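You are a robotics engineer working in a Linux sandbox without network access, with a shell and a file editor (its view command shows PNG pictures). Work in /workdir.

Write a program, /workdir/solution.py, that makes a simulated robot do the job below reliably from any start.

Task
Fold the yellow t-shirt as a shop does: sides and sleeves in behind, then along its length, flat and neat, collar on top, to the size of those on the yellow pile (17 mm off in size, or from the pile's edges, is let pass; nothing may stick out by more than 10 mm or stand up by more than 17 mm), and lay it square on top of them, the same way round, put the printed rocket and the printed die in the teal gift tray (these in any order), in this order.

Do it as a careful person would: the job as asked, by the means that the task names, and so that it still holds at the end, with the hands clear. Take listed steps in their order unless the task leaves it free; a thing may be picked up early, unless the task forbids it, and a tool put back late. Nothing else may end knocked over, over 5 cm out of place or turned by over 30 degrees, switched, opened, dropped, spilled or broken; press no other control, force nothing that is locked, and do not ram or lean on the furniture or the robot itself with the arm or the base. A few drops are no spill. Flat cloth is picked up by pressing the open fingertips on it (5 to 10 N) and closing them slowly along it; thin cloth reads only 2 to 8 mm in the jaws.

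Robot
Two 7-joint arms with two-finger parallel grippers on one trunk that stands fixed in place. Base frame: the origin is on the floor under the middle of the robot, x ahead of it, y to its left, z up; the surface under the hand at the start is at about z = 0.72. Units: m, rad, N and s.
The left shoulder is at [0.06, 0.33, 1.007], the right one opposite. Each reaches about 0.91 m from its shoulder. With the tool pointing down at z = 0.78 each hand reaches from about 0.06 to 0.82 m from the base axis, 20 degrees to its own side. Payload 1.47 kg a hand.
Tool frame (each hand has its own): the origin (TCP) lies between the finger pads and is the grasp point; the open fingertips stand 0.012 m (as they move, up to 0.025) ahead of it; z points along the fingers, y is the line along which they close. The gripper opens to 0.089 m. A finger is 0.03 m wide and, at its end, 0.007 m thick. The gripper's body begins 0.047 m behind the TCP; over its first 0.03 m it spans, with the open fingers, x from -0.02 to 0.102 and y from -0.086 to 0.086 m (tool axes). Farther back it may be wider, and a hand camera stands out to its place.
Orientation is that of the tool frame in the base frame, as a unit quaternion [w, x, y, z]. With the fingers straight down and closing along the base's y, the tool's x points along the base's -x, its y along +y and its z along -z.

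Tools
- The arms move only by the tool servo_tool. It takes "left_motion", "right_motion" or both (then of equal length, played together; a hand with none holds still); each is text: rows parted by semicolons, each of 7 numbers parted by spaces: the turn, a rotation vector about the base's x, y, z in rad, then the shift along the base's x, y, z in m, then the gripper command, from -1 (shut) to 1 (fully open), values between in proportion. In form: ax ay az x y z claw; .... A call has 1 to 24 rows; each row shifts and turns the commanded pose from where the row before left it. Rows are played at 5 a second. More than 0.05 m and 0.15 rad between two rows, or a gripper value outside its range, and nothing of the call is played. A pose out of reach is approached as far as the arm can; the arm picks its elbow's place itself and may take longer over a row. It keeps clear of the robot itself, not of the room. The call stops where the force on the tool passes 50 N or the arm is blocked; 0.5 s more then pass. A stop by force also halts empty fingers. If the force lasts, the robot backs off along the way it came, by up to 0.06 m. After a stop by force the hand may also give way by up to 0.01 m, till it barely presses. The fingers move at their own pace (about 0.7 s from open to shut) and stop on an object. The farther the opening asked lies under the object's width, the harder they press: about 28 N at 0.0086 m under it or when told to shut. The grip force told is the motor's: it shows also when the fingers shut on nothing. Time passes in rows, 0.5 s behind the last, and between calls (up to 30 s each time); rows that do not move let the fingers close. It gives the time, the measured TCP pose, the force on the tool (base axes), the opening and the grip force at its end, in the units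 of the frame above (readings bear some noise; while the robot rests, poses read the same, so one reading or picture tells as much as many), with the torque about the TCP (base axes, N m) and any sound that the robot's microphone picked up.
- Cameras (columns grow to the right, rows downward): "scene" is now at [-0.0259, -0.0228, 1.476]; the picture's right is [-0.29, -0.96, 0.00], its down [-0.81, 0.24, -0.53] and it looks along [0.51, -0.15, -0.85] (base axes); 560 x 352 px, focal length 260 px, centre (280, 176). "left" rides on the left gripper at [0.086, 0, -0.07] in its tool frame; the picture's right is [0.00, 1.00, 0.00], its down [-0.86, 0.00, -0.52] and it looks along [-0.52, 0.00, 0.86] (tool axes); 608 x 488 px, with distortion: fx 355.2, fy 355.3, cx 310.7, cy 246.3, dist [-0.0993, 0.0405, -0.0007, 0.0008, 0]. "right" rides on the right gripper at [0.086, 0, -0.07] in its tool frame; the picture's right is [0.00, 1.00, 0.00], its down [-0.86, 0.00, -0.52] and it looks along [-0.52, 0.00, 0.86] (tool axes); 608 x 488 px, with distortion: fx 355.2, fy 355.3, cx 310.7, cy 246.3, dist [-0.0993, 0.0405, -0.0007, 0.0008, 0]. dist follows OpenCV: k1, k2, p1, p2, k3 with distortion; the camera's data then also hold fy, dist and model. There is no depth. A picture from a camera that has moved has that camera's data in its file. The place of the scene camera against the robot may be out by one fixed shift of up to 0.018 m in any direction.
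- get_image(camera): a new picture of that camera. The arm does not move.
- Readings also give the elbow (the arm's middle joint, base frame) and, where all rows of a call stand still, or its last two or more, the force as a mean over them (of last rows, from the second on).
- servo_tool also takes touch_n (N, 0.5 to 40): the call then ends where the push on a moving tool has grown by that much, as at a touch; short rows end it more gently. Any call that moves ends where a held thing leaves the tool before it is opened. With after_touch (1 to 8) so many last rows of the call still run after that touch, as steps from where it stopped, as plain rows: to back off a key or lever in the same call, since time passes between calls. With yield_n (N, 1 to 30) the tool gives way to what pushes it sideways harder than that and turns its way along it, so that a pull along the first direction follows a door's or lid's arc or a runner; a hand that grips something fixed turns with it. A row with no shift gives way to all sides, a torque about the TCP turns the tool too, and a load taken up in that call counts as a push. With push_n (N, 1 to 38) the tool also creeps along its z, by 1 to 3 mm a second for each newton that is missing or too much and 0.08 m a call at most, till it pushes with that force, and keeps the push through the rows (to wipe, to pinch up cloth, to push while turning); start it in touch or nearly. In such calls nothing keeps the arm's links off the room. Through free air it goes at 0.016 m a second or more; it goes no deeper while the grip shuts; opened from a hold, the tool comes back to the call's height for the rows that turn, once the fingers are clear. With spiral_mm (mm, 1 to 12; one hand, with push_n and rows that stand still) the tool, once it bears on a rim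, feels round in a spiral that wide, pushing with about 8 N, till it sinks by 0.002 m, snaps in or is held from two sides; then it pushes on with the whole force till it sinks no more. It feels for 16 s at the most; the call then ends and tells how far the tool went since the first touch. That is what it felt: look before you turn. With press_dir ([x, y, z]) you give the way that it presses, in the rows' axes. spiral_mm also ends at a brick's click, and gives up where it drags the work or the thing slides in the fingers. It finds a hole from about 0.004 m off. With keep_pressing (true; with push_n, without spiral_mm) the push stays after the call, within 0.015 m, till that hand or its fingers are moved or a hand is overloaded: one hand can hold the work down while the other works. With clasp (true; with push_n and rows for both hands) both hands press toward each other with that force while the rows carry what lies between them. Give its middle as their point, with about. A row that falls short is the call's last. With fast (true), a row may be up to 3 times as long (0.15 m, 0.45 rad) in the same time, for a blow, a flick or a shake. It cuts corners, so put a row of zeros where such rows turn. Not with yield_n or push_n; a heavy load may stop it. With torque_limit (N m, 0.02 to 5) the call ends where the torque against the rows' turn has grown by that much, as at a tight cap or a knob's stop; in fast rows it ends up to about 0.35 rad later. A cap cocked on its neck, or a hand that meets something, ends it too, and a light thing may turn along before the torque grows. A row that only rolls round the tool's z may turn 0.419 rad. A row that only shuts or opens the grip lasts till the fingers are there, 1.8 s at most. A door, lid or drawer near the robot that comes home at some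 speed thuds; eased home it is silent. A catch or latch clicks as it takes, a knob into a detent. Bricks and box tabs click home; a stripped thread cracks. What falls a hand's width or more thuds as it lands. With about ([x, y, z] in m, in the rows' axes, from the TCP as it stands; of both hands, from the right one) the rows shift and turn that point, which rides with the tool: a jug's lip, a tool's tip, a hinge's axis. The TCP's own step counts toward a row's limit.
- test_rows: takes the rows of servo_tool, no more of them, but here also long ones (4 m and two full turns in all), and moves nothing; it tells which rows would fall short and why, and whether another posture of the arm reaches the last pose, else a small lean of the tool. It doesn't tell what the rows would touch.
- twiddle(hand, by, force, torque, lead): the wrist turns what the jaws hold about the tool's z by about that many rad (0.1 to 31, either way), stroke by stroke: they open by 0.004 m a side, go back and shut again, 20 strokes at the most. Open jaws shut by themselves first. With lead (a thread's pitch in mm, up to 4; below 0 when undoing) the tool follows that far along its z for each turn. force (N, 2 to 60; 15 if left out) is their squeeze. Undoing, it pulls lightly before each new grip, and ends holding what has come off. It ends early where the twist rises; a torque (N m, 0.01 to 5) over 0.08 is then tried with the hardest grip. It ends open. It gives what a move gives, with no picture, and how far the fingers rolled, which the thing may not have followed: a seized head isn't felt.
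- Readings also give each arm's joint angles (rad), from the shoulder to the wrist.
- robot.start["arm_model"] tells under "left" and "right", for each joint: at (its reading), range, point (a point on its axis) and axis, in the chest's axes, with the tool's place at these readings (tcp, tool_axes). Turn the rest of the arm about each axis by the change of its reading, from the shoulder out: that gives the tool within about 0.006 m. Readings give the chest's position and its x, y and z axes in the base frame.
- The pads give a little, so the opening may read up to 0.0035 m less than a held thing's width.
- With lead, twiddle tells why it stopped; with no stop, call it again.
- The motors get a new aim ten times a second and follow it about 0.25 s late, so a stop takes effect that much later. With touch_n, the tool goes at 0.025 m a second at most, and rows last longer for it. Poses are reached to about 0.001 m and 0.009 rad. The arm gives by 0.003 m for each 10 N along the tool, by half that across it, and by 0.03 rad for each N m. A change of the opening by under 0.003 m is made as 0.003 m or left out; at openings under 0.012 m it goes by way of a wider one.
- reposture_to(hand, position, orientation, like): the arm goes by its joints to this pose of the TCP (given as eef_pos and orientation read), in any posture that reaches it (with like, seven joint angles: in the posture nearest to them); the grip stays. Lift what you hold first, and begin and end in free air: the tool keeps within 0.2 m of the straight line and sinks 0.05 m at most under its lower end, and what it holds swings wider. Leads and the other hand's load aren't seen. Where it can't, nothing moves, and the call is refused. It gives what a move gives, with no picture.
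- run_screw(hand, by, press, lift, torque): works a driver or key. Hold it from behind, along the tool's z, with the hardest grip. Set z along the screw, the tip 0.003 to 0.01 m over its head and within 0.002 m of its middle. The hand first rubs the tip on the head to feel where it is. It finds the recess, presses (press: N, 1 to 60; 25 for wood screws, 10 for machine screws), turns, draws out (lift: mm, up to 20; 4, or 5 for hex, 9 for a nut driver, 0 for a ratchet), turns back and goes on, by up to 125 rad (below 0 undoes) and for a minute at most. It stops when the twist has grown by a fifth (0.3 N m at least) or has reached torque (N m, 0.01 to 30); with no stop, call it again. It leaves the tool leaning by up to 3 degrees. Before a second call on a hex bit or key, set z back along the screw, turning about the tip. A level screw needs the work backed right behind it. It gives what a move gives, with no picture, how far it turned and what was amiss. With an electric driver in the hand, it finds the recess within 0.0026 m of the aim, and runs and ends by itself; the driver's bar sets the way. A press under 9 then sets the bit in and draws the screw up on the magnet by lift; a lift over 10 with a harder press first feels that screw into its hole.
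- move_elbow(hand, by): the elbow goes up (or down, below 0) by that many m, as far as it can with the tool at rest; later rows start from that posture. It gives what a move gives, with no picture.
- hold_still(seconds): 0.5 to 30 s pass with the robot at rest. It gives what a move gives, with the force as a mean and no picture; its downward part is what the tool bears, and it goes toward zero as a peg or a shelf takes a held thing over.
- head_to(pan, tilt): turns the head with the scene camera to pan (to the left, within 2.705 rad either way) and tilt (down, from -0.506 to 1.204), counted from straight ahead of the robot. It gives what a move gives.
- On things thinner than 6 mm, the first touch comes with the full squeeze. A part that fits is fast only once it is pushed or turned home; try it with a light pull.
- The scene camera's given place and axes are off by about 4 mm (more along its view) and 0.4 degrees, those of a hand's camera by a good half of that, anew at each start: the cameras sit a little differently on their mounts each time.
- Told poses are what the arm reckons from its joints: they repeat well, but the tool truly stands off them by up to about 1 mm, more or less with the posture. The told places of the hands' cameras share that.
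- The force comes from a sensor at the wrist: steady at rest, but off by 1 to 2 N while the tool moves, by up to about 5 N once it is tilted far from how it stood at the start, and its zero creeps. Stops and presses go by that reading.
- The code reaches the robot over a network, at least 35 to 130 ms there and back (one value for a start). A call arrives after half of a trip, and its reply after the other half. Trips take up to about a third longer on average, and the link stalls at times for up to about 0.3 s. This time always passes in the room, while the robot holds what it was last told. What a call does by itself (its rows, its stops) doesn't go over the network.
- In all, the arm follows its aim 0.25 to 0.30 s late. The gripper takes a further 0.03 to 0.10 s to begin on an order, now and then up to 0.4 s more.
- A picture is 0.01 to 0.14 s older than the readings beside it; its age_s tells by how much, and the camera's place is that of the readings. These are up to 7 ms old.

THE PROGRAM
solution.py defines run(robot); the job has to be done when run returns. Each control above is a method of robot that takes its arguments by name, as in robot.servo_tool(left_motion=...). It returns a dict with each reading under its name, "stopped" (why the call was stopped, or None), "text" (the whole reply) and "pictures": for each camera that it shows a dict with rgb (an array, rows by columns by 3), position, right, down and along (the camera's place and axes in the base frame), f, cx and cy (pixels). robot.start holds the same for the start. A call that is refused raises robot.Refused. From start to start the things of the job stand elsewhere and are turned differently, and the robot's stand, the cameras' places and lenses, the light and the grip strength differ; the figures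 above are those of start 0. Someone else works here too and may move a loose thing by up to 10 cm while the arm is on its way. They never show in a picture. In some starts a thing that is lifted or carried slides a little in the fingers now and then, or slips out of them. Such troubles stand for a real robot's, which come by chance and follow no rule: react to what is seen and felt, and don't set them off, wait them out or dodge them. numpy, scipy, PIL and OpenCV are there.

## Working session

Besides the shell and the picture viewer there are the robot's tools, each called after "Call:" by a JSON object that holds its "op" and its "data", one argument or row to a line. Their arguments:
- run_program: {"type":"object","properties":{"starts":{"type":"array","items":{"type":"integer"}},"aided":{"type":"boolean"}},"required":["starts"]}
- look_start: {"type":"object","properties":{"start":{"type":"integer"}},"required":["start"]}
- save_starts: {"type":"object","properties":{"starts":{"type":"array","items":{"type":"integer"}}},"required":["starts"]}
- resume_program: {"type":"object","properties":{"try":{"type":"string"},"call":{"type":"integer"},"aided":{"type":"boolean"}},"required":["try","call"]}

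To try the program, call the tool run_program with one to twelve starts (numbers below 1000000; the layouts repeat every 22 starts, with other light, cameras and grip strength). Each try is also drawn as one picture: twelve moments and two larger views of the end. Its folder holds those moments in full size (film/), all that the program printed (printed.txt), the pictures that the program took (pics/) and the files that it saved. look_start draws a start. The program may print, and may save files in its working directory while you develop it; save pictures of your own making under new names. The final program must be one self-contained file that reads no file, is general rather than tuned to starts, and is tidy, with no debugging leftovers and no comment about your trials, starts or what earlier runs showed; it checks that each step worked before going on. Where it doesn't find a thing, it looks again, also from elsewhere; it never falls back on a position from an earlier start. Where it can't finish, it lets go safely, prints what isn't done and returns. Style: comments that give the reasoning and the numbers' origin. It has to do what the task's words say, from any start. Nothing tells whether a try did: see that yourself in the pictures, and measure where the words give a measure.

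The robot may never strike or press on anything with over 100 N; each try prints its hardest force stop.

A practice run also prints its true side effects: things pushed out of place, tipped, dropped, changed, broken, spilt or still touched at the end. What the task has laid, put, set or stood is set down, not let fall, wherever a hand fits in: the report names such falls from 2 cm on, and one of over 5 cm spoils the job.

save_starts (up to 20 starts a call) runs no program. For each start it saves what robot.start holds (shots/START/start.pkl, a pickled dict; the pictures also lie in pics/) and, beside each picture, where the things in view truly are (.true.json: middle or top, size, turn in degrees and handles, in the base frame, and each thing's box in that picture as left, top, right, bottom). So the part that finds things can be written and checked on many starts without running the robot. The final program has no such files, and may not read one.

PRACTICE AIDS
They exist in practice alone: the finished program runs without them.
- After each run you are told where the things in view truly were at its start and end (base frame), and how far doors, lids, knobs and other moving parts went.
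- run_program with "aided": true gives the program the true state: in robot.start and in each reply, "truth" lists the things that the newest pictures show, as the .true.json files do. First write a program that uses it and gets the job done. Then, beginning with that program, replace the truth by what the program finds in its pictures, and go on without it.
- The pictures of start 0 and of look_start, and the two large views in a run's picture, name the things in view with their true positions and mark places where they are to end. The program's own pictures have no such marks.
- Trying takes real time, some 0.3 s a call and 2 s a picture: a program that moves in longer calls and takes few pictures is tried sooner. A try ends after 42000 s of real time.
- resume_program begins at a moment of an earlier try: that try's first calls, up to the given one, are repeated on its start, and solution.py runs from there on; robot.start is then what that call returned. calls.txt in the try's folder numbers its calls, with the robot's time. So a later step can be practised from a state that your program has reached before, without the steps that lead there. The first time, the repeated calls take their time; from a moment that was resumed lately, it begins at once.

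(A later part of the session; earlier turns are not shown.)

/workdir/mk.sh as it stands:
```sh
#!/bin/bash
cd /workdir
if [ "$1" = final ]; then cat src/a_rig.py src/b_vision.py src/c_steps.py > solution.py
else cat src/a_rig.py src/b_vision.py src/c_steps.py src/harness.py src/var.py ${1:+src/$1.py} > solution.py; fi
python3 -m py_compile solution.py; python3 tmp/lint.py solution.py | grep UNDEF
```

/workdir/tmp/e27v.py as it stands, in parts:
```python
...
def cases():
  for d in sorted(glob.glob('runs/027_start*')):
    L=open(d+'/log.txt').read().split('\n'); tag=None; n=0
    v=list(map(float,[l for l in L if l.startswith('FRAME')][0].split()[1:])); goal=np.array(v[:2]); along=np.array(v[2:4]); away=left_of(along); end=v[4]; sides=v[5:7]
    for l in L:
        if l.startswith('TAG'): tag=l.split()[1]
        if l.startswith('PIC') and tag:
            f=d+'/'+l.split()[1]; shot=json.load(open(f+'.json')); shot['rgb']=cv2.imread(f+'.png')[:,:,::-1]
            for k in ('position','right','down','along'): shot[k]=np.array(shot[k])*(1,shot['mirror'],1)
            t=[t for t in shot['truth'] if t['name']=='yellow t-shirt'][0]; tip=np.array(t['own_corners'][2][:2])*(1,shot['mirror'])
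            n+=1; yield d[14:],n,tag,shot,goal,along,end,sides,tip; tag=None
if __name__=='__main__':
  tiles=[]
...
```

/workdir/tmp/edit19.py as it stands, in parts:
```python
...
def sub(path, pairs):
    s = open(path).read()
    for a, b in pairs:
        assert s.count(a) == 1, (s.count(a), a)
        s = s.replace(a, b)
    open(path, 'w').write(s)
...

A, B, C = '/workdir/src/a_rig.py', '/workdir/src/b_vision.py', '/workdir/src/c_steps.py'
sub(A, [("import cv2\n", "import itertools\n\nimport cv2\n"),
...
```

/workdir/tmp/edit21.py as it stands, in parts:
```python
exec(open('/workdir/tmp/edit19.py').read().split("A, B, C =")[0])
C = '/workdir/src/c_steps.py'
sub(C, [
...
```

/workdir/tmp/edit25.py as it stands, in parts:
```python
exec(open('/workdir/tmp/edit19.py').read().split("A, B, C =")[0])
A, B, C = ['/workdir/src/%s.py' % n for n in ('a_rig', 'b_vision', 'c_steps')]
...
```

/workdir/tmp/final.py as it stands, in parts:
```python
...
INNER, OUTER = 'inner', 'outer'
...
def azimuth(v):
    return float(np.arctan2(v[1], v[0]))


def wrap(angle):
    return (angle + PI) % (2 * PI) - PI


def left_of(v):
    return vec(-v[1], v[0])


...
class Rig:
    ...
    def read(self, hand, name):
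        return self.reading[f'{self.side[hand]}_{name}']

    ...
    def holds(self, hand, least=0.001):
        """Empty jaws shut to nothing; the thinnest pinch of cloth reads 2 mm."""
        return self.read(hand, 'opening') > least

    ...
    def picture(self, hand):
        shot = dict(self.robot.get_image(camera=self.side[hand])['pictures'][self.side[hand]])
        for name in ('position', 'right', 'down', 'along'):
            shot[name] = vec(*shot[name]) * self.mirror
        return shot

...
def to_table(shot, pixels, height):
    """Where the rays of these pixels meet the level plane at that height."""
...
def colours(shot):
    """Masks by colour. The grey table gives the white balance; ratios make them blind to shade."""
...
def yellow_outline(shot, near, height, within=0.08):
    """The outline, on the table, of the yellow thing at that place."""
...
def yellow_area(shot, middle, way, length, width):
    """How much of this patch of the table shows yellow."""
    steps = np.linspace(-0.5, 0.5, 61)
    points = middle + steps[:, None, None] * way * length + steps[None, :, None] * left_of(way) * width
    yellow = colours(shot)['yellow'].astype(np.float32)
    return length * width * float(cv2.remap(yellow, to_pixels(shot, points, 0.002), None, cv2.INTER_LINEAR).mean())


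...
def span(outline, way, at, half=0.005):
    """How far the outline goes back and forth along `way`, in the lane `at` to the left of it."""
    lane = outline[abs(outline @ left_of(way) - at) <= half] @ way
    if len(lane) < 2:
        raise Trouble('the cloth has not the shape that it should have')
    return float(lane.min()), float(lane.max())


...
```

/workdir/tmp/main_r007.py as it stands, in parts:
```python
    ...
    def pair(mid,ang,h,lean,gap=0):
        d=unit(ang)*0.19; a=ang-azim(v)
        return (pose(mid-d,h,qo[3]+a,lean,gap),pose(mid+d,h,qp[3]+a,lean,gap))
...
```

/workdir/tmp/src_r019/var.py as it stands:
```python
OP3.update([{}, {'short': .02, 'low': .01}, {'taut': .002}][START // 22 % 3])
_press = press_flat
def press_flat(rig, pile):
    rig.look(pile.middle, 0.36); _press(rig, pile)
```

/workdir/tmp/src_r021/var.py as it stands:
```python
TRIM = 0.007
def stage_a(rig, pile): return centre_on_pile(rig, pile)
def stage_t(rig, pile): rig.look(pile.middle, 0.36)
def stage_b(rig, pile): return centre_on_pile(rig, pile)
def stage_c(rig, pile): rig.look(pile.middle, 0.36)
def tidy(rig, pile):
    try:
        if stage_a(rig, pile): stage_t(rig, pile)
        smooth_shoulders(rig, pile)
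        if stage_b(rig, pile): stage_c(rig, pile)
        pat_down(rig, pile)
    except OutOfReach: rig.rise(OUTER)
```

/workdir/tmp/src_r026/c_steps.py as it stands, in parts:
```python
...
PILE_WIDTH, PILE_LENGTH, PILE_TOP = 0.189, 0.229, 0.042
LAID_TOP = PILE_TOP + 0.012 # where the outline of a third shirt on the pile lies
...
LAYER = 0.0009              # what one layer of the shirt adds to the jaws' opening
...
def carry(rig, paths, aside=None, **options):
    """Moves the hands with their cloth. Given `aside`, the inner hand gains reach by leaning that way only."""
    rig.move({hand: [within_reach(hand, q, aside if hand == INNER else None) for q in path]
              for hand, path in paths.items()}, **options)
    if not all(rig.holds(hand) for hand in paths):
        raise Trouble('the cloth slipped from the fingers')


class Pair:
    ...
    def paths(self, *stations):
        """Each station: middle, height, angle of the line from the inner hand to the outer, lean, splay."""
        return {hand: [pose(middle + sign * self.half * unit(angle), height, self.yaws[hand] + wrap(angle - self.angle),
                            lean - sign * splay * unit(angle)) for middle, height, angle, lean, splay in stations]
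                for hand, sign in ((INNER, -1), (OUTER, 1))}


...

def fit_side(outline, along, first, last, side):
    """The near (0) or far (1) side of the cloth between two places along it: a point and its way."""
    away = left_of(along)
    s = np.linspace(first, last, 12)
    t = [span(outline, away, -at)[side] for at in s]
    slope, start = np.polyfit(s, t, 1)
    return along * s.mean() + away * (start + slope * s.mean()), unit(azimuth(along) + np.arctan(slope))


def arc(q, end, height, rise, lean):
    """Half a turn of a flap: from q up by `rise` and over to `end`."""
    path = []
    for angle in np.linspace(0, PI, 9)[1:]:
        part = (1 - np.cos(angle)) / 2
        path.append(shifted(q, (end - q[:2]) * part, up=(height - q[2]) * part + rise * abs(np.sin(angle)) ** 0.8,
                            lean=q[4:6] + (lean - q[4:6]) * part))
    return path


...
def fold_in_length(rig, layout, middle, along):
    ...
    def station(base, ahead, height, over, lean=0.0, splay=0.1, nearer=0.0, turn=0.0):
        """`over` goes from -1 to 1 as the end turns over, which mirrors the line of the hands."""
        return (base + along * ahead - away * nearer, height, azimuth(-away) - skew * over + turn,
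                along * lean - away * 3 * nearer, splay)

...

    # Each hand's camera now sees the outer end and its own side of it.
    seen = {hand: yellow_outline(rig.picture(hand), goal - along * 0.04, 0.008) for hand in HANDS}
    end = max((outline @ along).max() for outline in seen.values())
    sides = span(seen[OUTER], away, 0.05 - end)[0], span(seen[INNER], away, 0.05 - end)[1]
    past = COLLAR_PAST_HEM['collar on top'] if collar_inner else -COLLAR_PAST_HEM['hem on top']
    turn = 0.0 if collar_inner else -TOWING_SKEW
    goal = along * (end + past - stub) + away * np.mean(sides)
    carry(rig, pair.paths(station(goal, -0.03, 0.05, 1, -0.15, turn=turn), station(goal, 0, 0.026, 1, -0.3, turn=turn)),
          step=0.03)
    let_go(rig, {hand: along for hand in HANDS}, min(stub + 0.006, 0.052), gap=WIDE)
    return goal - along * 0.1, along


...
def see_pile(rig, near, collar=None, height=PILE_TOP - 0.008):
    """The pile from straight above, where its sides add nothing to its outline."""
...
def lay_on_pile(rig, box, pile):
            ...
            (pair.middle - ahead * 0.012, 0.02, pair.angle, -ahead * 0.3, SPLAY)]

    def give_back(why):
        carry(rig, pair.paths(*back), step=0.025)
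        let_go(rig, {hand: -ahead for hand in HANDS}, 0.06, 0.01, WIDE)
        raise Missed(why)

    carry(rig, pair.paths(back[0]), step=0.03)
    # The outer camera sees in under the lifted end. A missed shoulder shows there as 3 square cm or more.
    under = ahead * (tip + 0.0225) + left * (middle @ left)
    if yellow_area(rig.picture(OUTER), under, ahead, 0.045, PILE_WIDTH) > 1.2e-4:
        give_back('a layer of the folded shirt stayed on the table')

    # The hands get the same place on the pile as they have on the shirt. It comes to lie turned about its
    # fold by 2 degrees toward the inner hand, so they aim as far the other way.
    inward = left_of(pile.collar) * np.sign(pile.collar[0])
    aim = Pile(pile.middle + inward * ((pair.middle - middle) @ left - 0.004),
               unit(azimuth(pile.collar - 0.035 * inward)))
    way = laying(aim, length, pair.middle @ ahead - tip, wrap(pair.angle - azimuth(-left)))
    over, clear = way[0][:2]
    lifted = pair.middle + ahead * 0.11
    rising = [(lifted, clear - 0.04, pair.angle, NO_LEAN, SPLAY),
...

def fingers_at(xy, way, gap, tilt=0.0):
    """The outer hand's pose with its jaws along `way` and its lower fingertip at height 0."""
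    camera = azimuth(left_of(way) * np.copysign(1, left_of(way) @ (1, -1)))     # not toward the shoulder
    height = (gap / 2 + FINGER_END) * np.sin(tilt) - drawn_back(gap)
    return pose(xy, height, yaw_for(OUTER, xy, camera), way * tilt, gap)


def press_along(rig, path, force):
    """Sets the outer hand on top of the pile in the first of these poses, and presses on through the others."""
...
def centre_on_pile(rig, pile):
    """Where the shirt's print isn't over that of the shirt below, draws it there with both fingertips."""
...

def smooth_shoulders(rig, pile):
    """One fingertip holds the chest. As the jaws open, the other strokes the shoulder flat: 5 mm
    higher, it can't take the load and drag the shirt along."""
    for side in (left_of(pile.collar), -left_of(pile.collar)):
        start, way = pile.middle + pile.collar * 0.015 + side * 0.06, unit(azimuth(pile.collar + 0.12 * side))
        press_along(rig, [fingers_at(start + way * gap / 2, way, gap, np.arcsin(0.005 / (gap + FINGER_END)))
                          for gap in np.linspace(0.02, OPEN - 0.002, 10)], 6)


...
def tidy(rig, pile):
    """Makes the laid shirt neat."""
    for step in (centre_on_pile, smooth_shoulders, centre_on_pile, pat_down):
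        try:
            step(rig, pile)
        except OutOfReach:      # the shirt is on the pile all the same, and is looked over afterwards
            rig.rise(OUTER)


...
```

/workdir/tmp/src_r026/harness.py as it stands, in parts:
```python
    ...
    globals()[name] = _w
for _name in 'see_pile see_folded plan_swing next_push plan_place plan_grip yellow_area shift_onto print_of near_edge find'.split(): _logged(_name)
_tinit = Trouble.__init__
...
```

View /workdir/tmp/a.png

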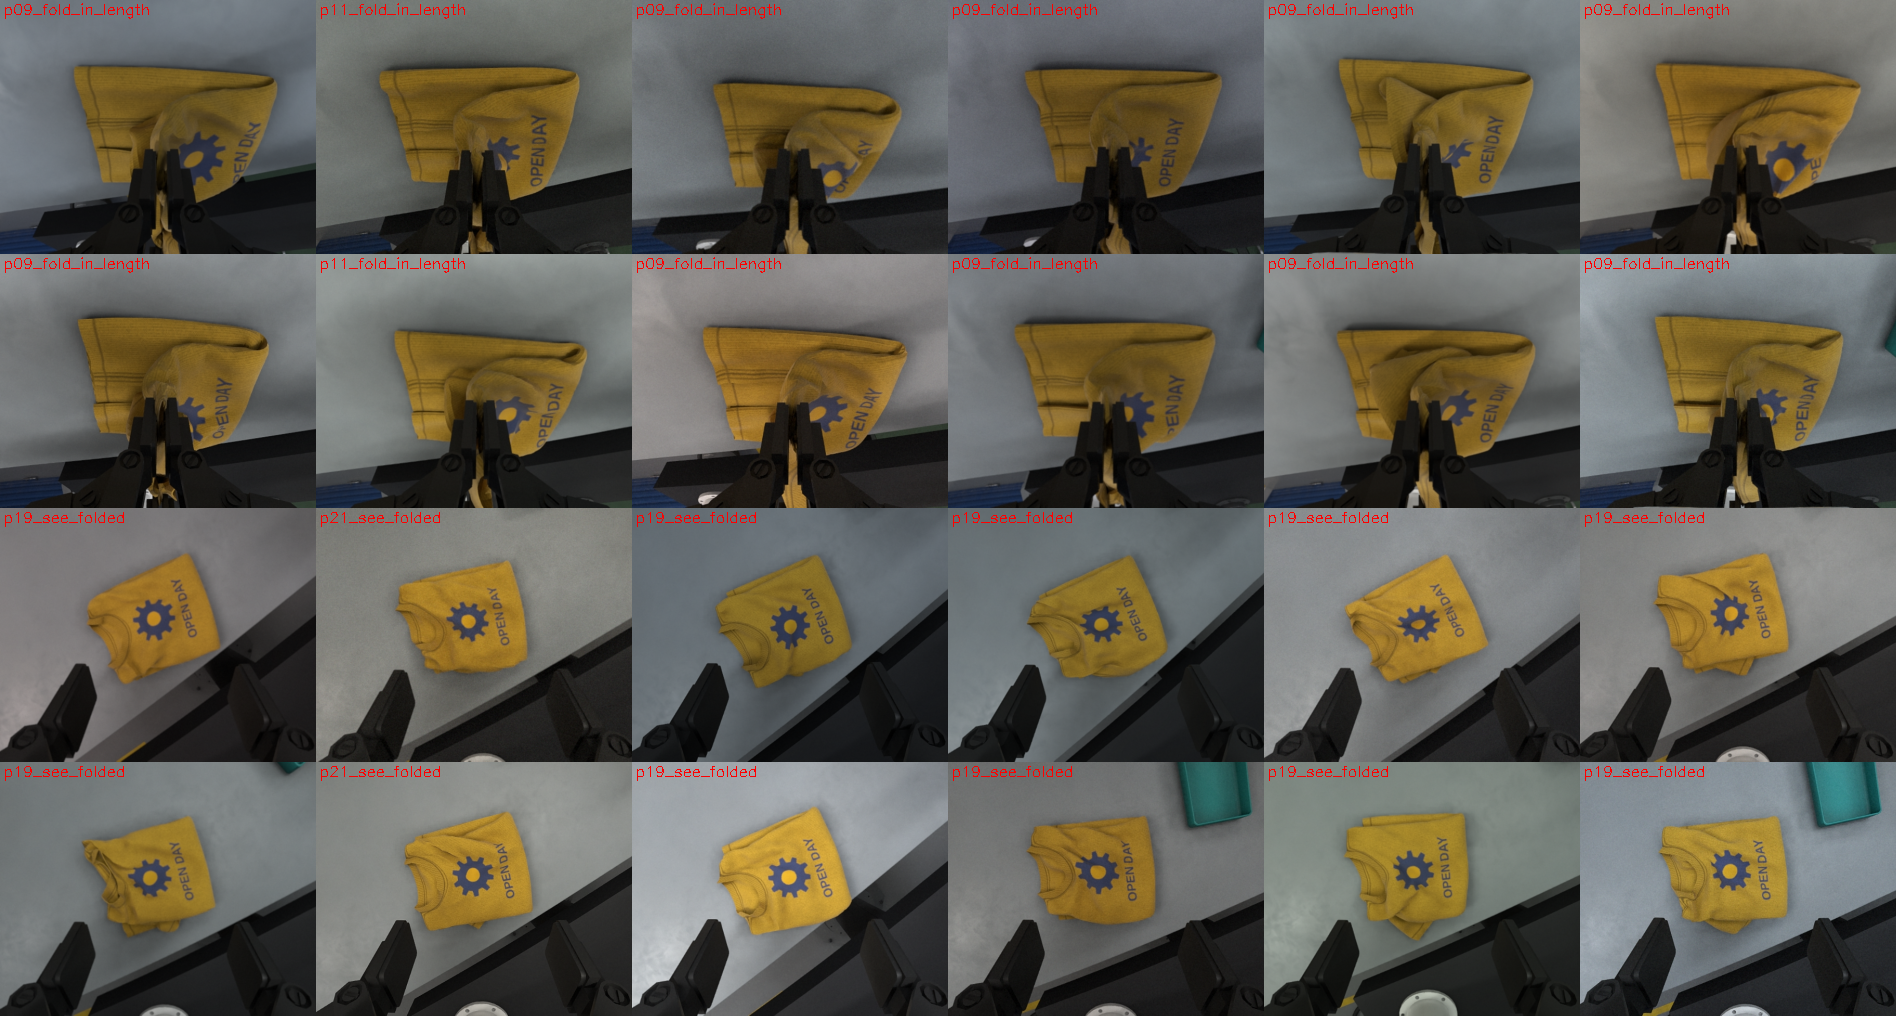

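```bash
cd /workdir; cat > tmp/e27d.py <<'E'
exec(open('/workdir/tmp/e27v.py').read().split("if __name__")[0])
src=open('/workdir/src/c_steps.py').read(); exec(src[src.index('def fit_side'):src.index('def arc(')])
rows={}
for s,n,tag,shot,goal,along,end,sides,tip in cases():
    if tag[:2] in ('ha','up','en') or n>4: continue
    away=left_of(along); o=yellow_outline(shot,goal-along*.04,.008)
    t=shot['truth'][[t['name'] for t in shot['truth']].index('yellow t-shirt')]
    hem=(np.array(t['own_corners'])[:2,:2]*(1,shot['mirror']))@along-end
    try:
        corner=span(o,along,sides[1]-.02,.01)[1]
        p,way=fit_side(o,along,corner-.14,corner-.01,1)
        st=o[abs(o@along-corner+.075)<.065]; b=1e3*((st-p)@left_of(way)).max()
    except Trouble: corner=end; b=-1
    r,c=np.nonzero(cv2.morphologyEx(colours(shot)['print'],cv2.MORPH_OPEN,np.ones((3,3)))[200:,330:]&cv2.dilate(colours(shot)['yellow'],np.ones((15,15)))[200:,330:])
    far=np.percentile(to_table(shot,np.stack([c+330,r+200],1),.03)@away,99)-np.mean(sides)
    rows.setdefault(s,['hem %+.0f %+.0f corner %+.0f'%(*hem*1e3,(corner-end)*1e3)]).append('%s tip%4.0f bulge%5.1f print%4.0f'%(tag[:4],1e3*(tip@away-np.mean(sides)),b,far*1e3))
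for s,r in rows.items(): print(s,' | '.join(r))
tiles=[]
for s,n,tag,shot,goal,along,end,sides,tip in cases():
    if n in (1,4) and s in '160 208 223 236 251 281':
        im=cv2.resize(shot['rgb'][150:,130:,::-1],None,fx=.66,fy=.66,interpolation=cv2.INTER_AREA); im=np.clip(im*1.3,0,255).astype(np.uint8); cv2.putText(im,'%s %s'%(s,tag),(3,14),0,.5,(0,0,255),1); tiles.append((n,im))
tiles=[t for n,t in sorted(tiles,key=lambda t:t[0])]
cv2.imwrite('tmp/a.png',np.vstack([np.hstack(tiles[i:i+6]) for i in (0,6)]))
E
python3 tmp/e27d.py
```

```text
160 hem -12 -16 corner +0 | base tip  39 bulge -1.0 print  31 | prov tip  50 bulge  0.2 print  44 | recD tip -25 bulge  0.2 print  45
208 hem -11 -19 corner -16 | base tip -45 bulge  1.5 print  29 | prov tip  82 bulge  1.9 print  27 | recD tip  21 bulge  1.5 print  27
218 hem -8 -17 corner +0 | base tip  12 bulge -1.0 print  17 | prov tip  88 bulge  0.5 print  13 | recC tip  46 bulge  0.5 print  17
222 hem -9 -10 corner -11 | base tip -46 bulge  1.2 print  29 | prov tip  55 bulge  1.5 print  16 | recC tip   1 bulge  0.5 print  19
223 hem -9 -18 corner -19 | base tip  70 bulge  4.2 print   7 | prov tip 117 bulge 16.8 print  35 | recD tip  41 bulge -0.0 print  14
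224 hem -4 -12 corner -11 | base tip  -6 bulge  0.2 print  32 | prov tip  37 bulge  2.5 print  38 | recC tip  30 bulge  0.2 print  33
229 hem -5 -23 corner -17 | base tip -30 bulge  1.3 print  32 | prov tip  56 bulge  1.2 print  36 | recC tip   6 bulge -1.0 print  25
230 hem -8 -21 corner -20 | base tip  39 bulge -0.3 print  28 | prov tip  57 bulge  0.2 print  27 | recC tip  19 bulge -0.1 print  26
236 hem -7 -12 corner -9 | base tip -27 bulge  0.3 print  35 | prov tip  56 bulge -1.0 print  23 | recD tip -28 bulge  1.3 print  19
237 hem -13 -20 corner -15 | base tip -47 bulge  1.1 print  30 | prov tip  96 bulge  2.0 print  33 | recC tip  77 bulge  1.3 print  12
251 hem -7 -25 corner -16 | base tip  59 bulge  2.6 print  37 | prov tip 129 bulge 21.0 print  35 | recD tip  31 bulge  0.5 print  12
281 hem -11 -15 corner -15 | base tip -38 bulge  0.3 print  42 | prov tip 103 bulge 10.6 print  34 | recD tip  34 bulge  0.2 print  27
```

View /workdir/tmp/a.png

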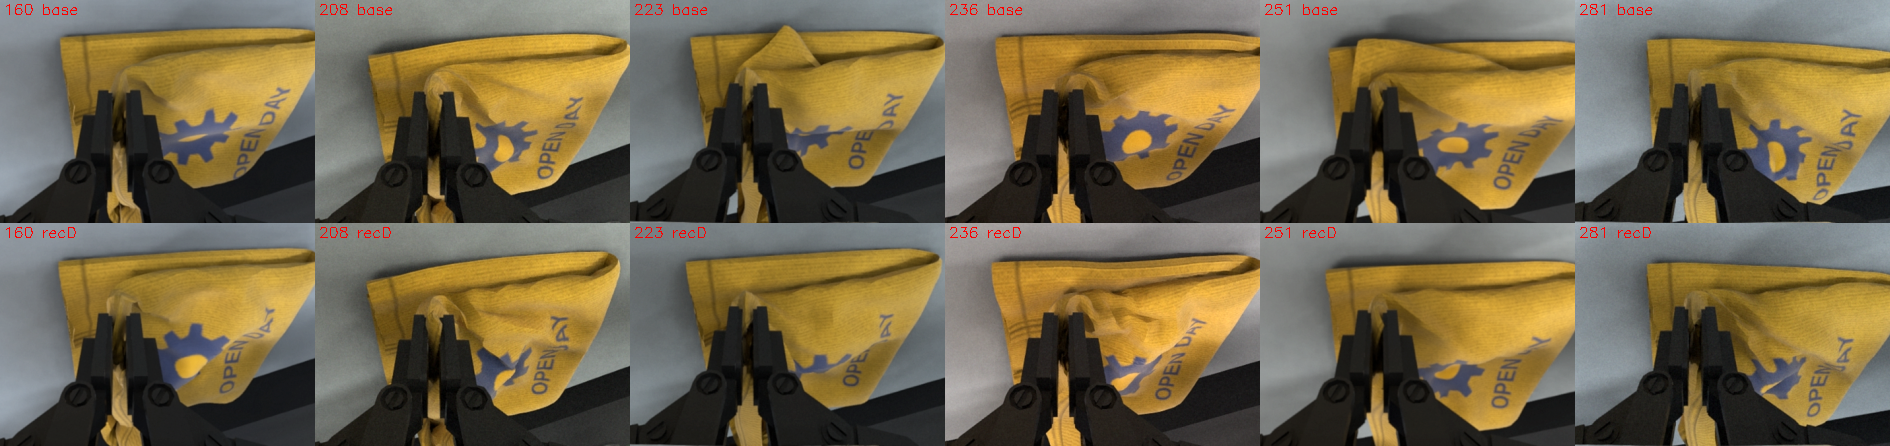

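```bash
cd /workdir; cat > tmp/edit28.py <<'E'
exec(open('/workdir/tmp/edit19.py').read().split("A, B, C =")[0])
C = '/workdir/src/c_steps.py'
sub(C, [
('''def arc(q, end, height, rise, lean):''',
'''def bulge(shot, corner, along):
    """How far anything sticks out from the far side of the cloth, in the stretch before that corner."""
    middle = corner - 0.095 * along
    try:
        outline = yellow_outline(shot, middle - 0.01 * left_of(along), 0.008)
        point, way = fit_side(outline, along, middle @ along - 0.065, middle @ along + 0.065, 1)
    except Trouble:     # the folded shirt is looked over afterwards
        return 0.0
    return float(((outline[abs((outline - middle) @ along) < 0.065] - point) @ left_of(way)).max())


def arc(q, end, height, rise, lean):'''),
('''    carry(rig, pair.paths(station(goal, -0.03, 0.05, 1, -0.15, turn=turn), station(goal, 0, 0.026, 1, -0.3, turn=turn)),
          step=0.03)
''',
'''    low = [station(goal, -0.03, 0.05, 1, -0.15, turn=turn), station(goal, 0, 0.026, 1, -0.3, turn=turn)]
    if collar_inner:
        carry(rig, pair.paths(low.pop(0)), step=0.03)
        # The side itself is straight to 3 mm. A sleeve that has swung past it is lifted, drawn inward and laid
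        # anew: once only, and not high, or the other sleeve falls out. The cloth lags, so the hands overshoot.
        if bulge(rig.picture(INNER), along * end + away * sides[1], along) > 0.004:
            low[:0] = [station(goal, ahead, height, 1, nearer=aside) for ahead, height, aside in
                       ((-0.07, 0.08, 0.03), (-0.11, 0.115, 0.055), (-0.065, 0.07, 0.025), (-0.03, 0.05, -0.015))]
    carry(rig, pair.paths(*low), step=0.03)
'''),
('''    # The outer camera sees in under the lifted end. A missed shoulder shows there as 3 square cm or more.
    under = ahead * (tip + 0.0225) + left * (middle @ left)
    if yellow_area(rig.picture(OUTER), under, ahead, 0.045, PILE_WIDTH) > 1.2e-4:
''',
'''    # The outer camera sees in under the lifted end. A missed shoulder shows there as 3 square cm or more.
    # A collar's tip that droops from the inner hand can show as 5, but that hand then has all eight layers.
    under = ahead * (tip + 0.0225) + left * (middle @ left)
    allowed = 8e-4 if rig.holds(INNER, 7.5 * LAYER) else 1.2e-4
    if yellow_area(rig.picture(OUTER), under, ahead, 0.045, PILE_WIDTH) > allowed:
'''),
('''def smooth_shoulders(rig, pile):''',
'''def square_on_pile(rig, pile):
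    """Where the shirt lies askew, draws its fold sideways: it turns about its centre of percussion."""
    laid = see_pile(rig, pile.middle, pile.collar, LAID_TOP)
    turn = wrap(azimuth(laid.collar) - azimuth(pile.collar))
    if abs(turn) > ASKEW:
        way = left_of(laid.collar) * np.sign(turn)
        start = laid.middle - 0.075 * laid.collar + 0.055 * way
        press_along(rig, [fingers_at(start + way * drawn, laid.collar, 0.04) for drawn in (0, 0.14 * abs(turn))], 4)
        centre_on_pile(rig, pile)


def smooth_shoulders(rig, pile):'''),
('''    for step in (centre_on_pile, smooth_shoulders, centre_on_pile, pat_down):''',
'''    for step in (centre_on_pile, smooth_shoulders, centre_on_pile, square_on_pile, pat_down):'''),
('''def fingers_at(xy, way, gap, tilt=0.0):''',
'''ASKEW = 0.07                # a turn that takes the corners 8 mm off those of the pile


def fingers_at(xy, way, gap, tilt=0.0):'''),
])
E
python3 tmp/edit28.py; sed -i "s/yellow_area shift_onto/yellow_area bulge shift_onto/" src/harness.py; echo "ASKEW = 0.045" > src/var.py; ./mk.sh; awk 'length>120' src/[abc]_*.py; python3 tmp/mock.py runs/026_start268 | tail -5; python3 tmp/mock.py runs/026_start283 | tail -5; cat > tmp/e27d.py <<'E'
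exec(open('/workdir/tmp/e27v.py').read().split("if __name__")[0])
src=open('/workdir/src/c_steps.py').read(); exec(src[src.index('def fit_side'):src.index('def arc(')])
rows={}
for s,n,tag,shot,goal,along,end,sides,tip in cases():
    if tag[:2] in ('ha','up','en'): continue
    away=left_of(along)
    rows.setdefault(s,[]).append('%s %4.0f:%5.1f'%(tag[:4],1e3*(tip@away-np.mean(sides)),1e3*bulge(shot,along*end+away*sides[1],along)))
for s,r in rows.items(): print(s,' | '.join(r))
E
python3 tmp/e27d.py
```

```text
calls 182 time 303
  ( Missed the pile does not stand where it was seen ['lay_on_pile', 'give_back'] )
  ( Missed the pile does not stand where it was seen ['lay_on_pile', 'give_back'] )
  ( Missed the pile does not stand where it was seen ['lay_on_pile', 'give_back'] )
Not done: laying it on the pile, putting the rocket and the die in the tray (the pile does not stand where it was seen).
calls 168 time 313
160 base   39:  0.2 | prov   50:  0.1 | recD  -25:  0.2 | prov   40:  7.8 | recA  -46:  0.3
208 base  -45:  1.5 | prov   82:  1.7 | recD   21:  1.3 | prov   83:  1.7 | recA   48:  1.5
218 base   12:  0.2 | prov   88:  0.4 | recC   46:  0.3 | prov   84:  0.6 | recA    5:  0.3
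222 base  -46:  1.0 | prov   55:  1.3 | recC    1:  0.4 | prov   64:  1.2 | recA  -40:  0.4
223 base   70:  4.2 | prov  117: 16.2 | recD   41:  0.0 | prov   99:  4.1 | recA   52:  0.1
224 base   -6:  0.5 | prov   37:  2.2 | recC   30:  0.6 | prov   33:  4.2 | recA   -2:  0.5
229 base  -30:  1.1 | prov   56:  0.9 | recC    6:  1.1 | prov   64:  4.7 | recA   25:  0.9
230 base   39: -0.3 | prov   57:  0.1 | recC   19: -0.1 | prov   72:  0.1 | recA  -35: -0.0
236 base  -27:  0.1 | prov   56:  3.3 | recD  -28:  1.0 | prov   48:  1.4 | recA    7:  0.7
237 base  -47:  1.1 | prov   96:  1.9 | recC   77:  0.8 | prov   93:  2.2 | recA   38:  0.8
251 base   59:  2.6 | prov  129: 20.4 | recD   31:  0.3 | prov  108:  9.9 | recA   45:  0.9
281 base  -38:  0.2 | prov  103: 10.5 | recD   34:  0.3 | prov  103:  9.1 | recA   56:  0.1
```

```bash
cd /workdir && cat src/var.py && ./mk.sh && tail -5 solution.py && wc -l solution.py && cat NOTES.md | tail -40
```

```text
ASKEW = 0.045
```

```bash
cd /workdir && cat mk.sh; ./mk.sh; echo rc=$?; tail -5 solution.py; wc -l solution.py
```

```text
#!/bin/bash
cd /workdir
if [ "$1" = final ]; then cat src/a_rig.py src/b_vision.py src/c_steps.py > solution.py
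else cat src/a_rig.py src/b_vision.py src/c_steps.py src/harness.py src/var.py ${1:+src/$1.py} > solution.py; fi
python3 -m py_compile solution.py; python3 tmp/lint.py solution.py | grep UNDEF
rc=1
    _put_down(rig)
_run = run
def run(robot):
    _run(_Spy(robot))
ASKEW = 0.045
1630 solution.py
```

```bash
cd /workdir && cp -r src tmp/src_r028
```

```text
(no output)
```

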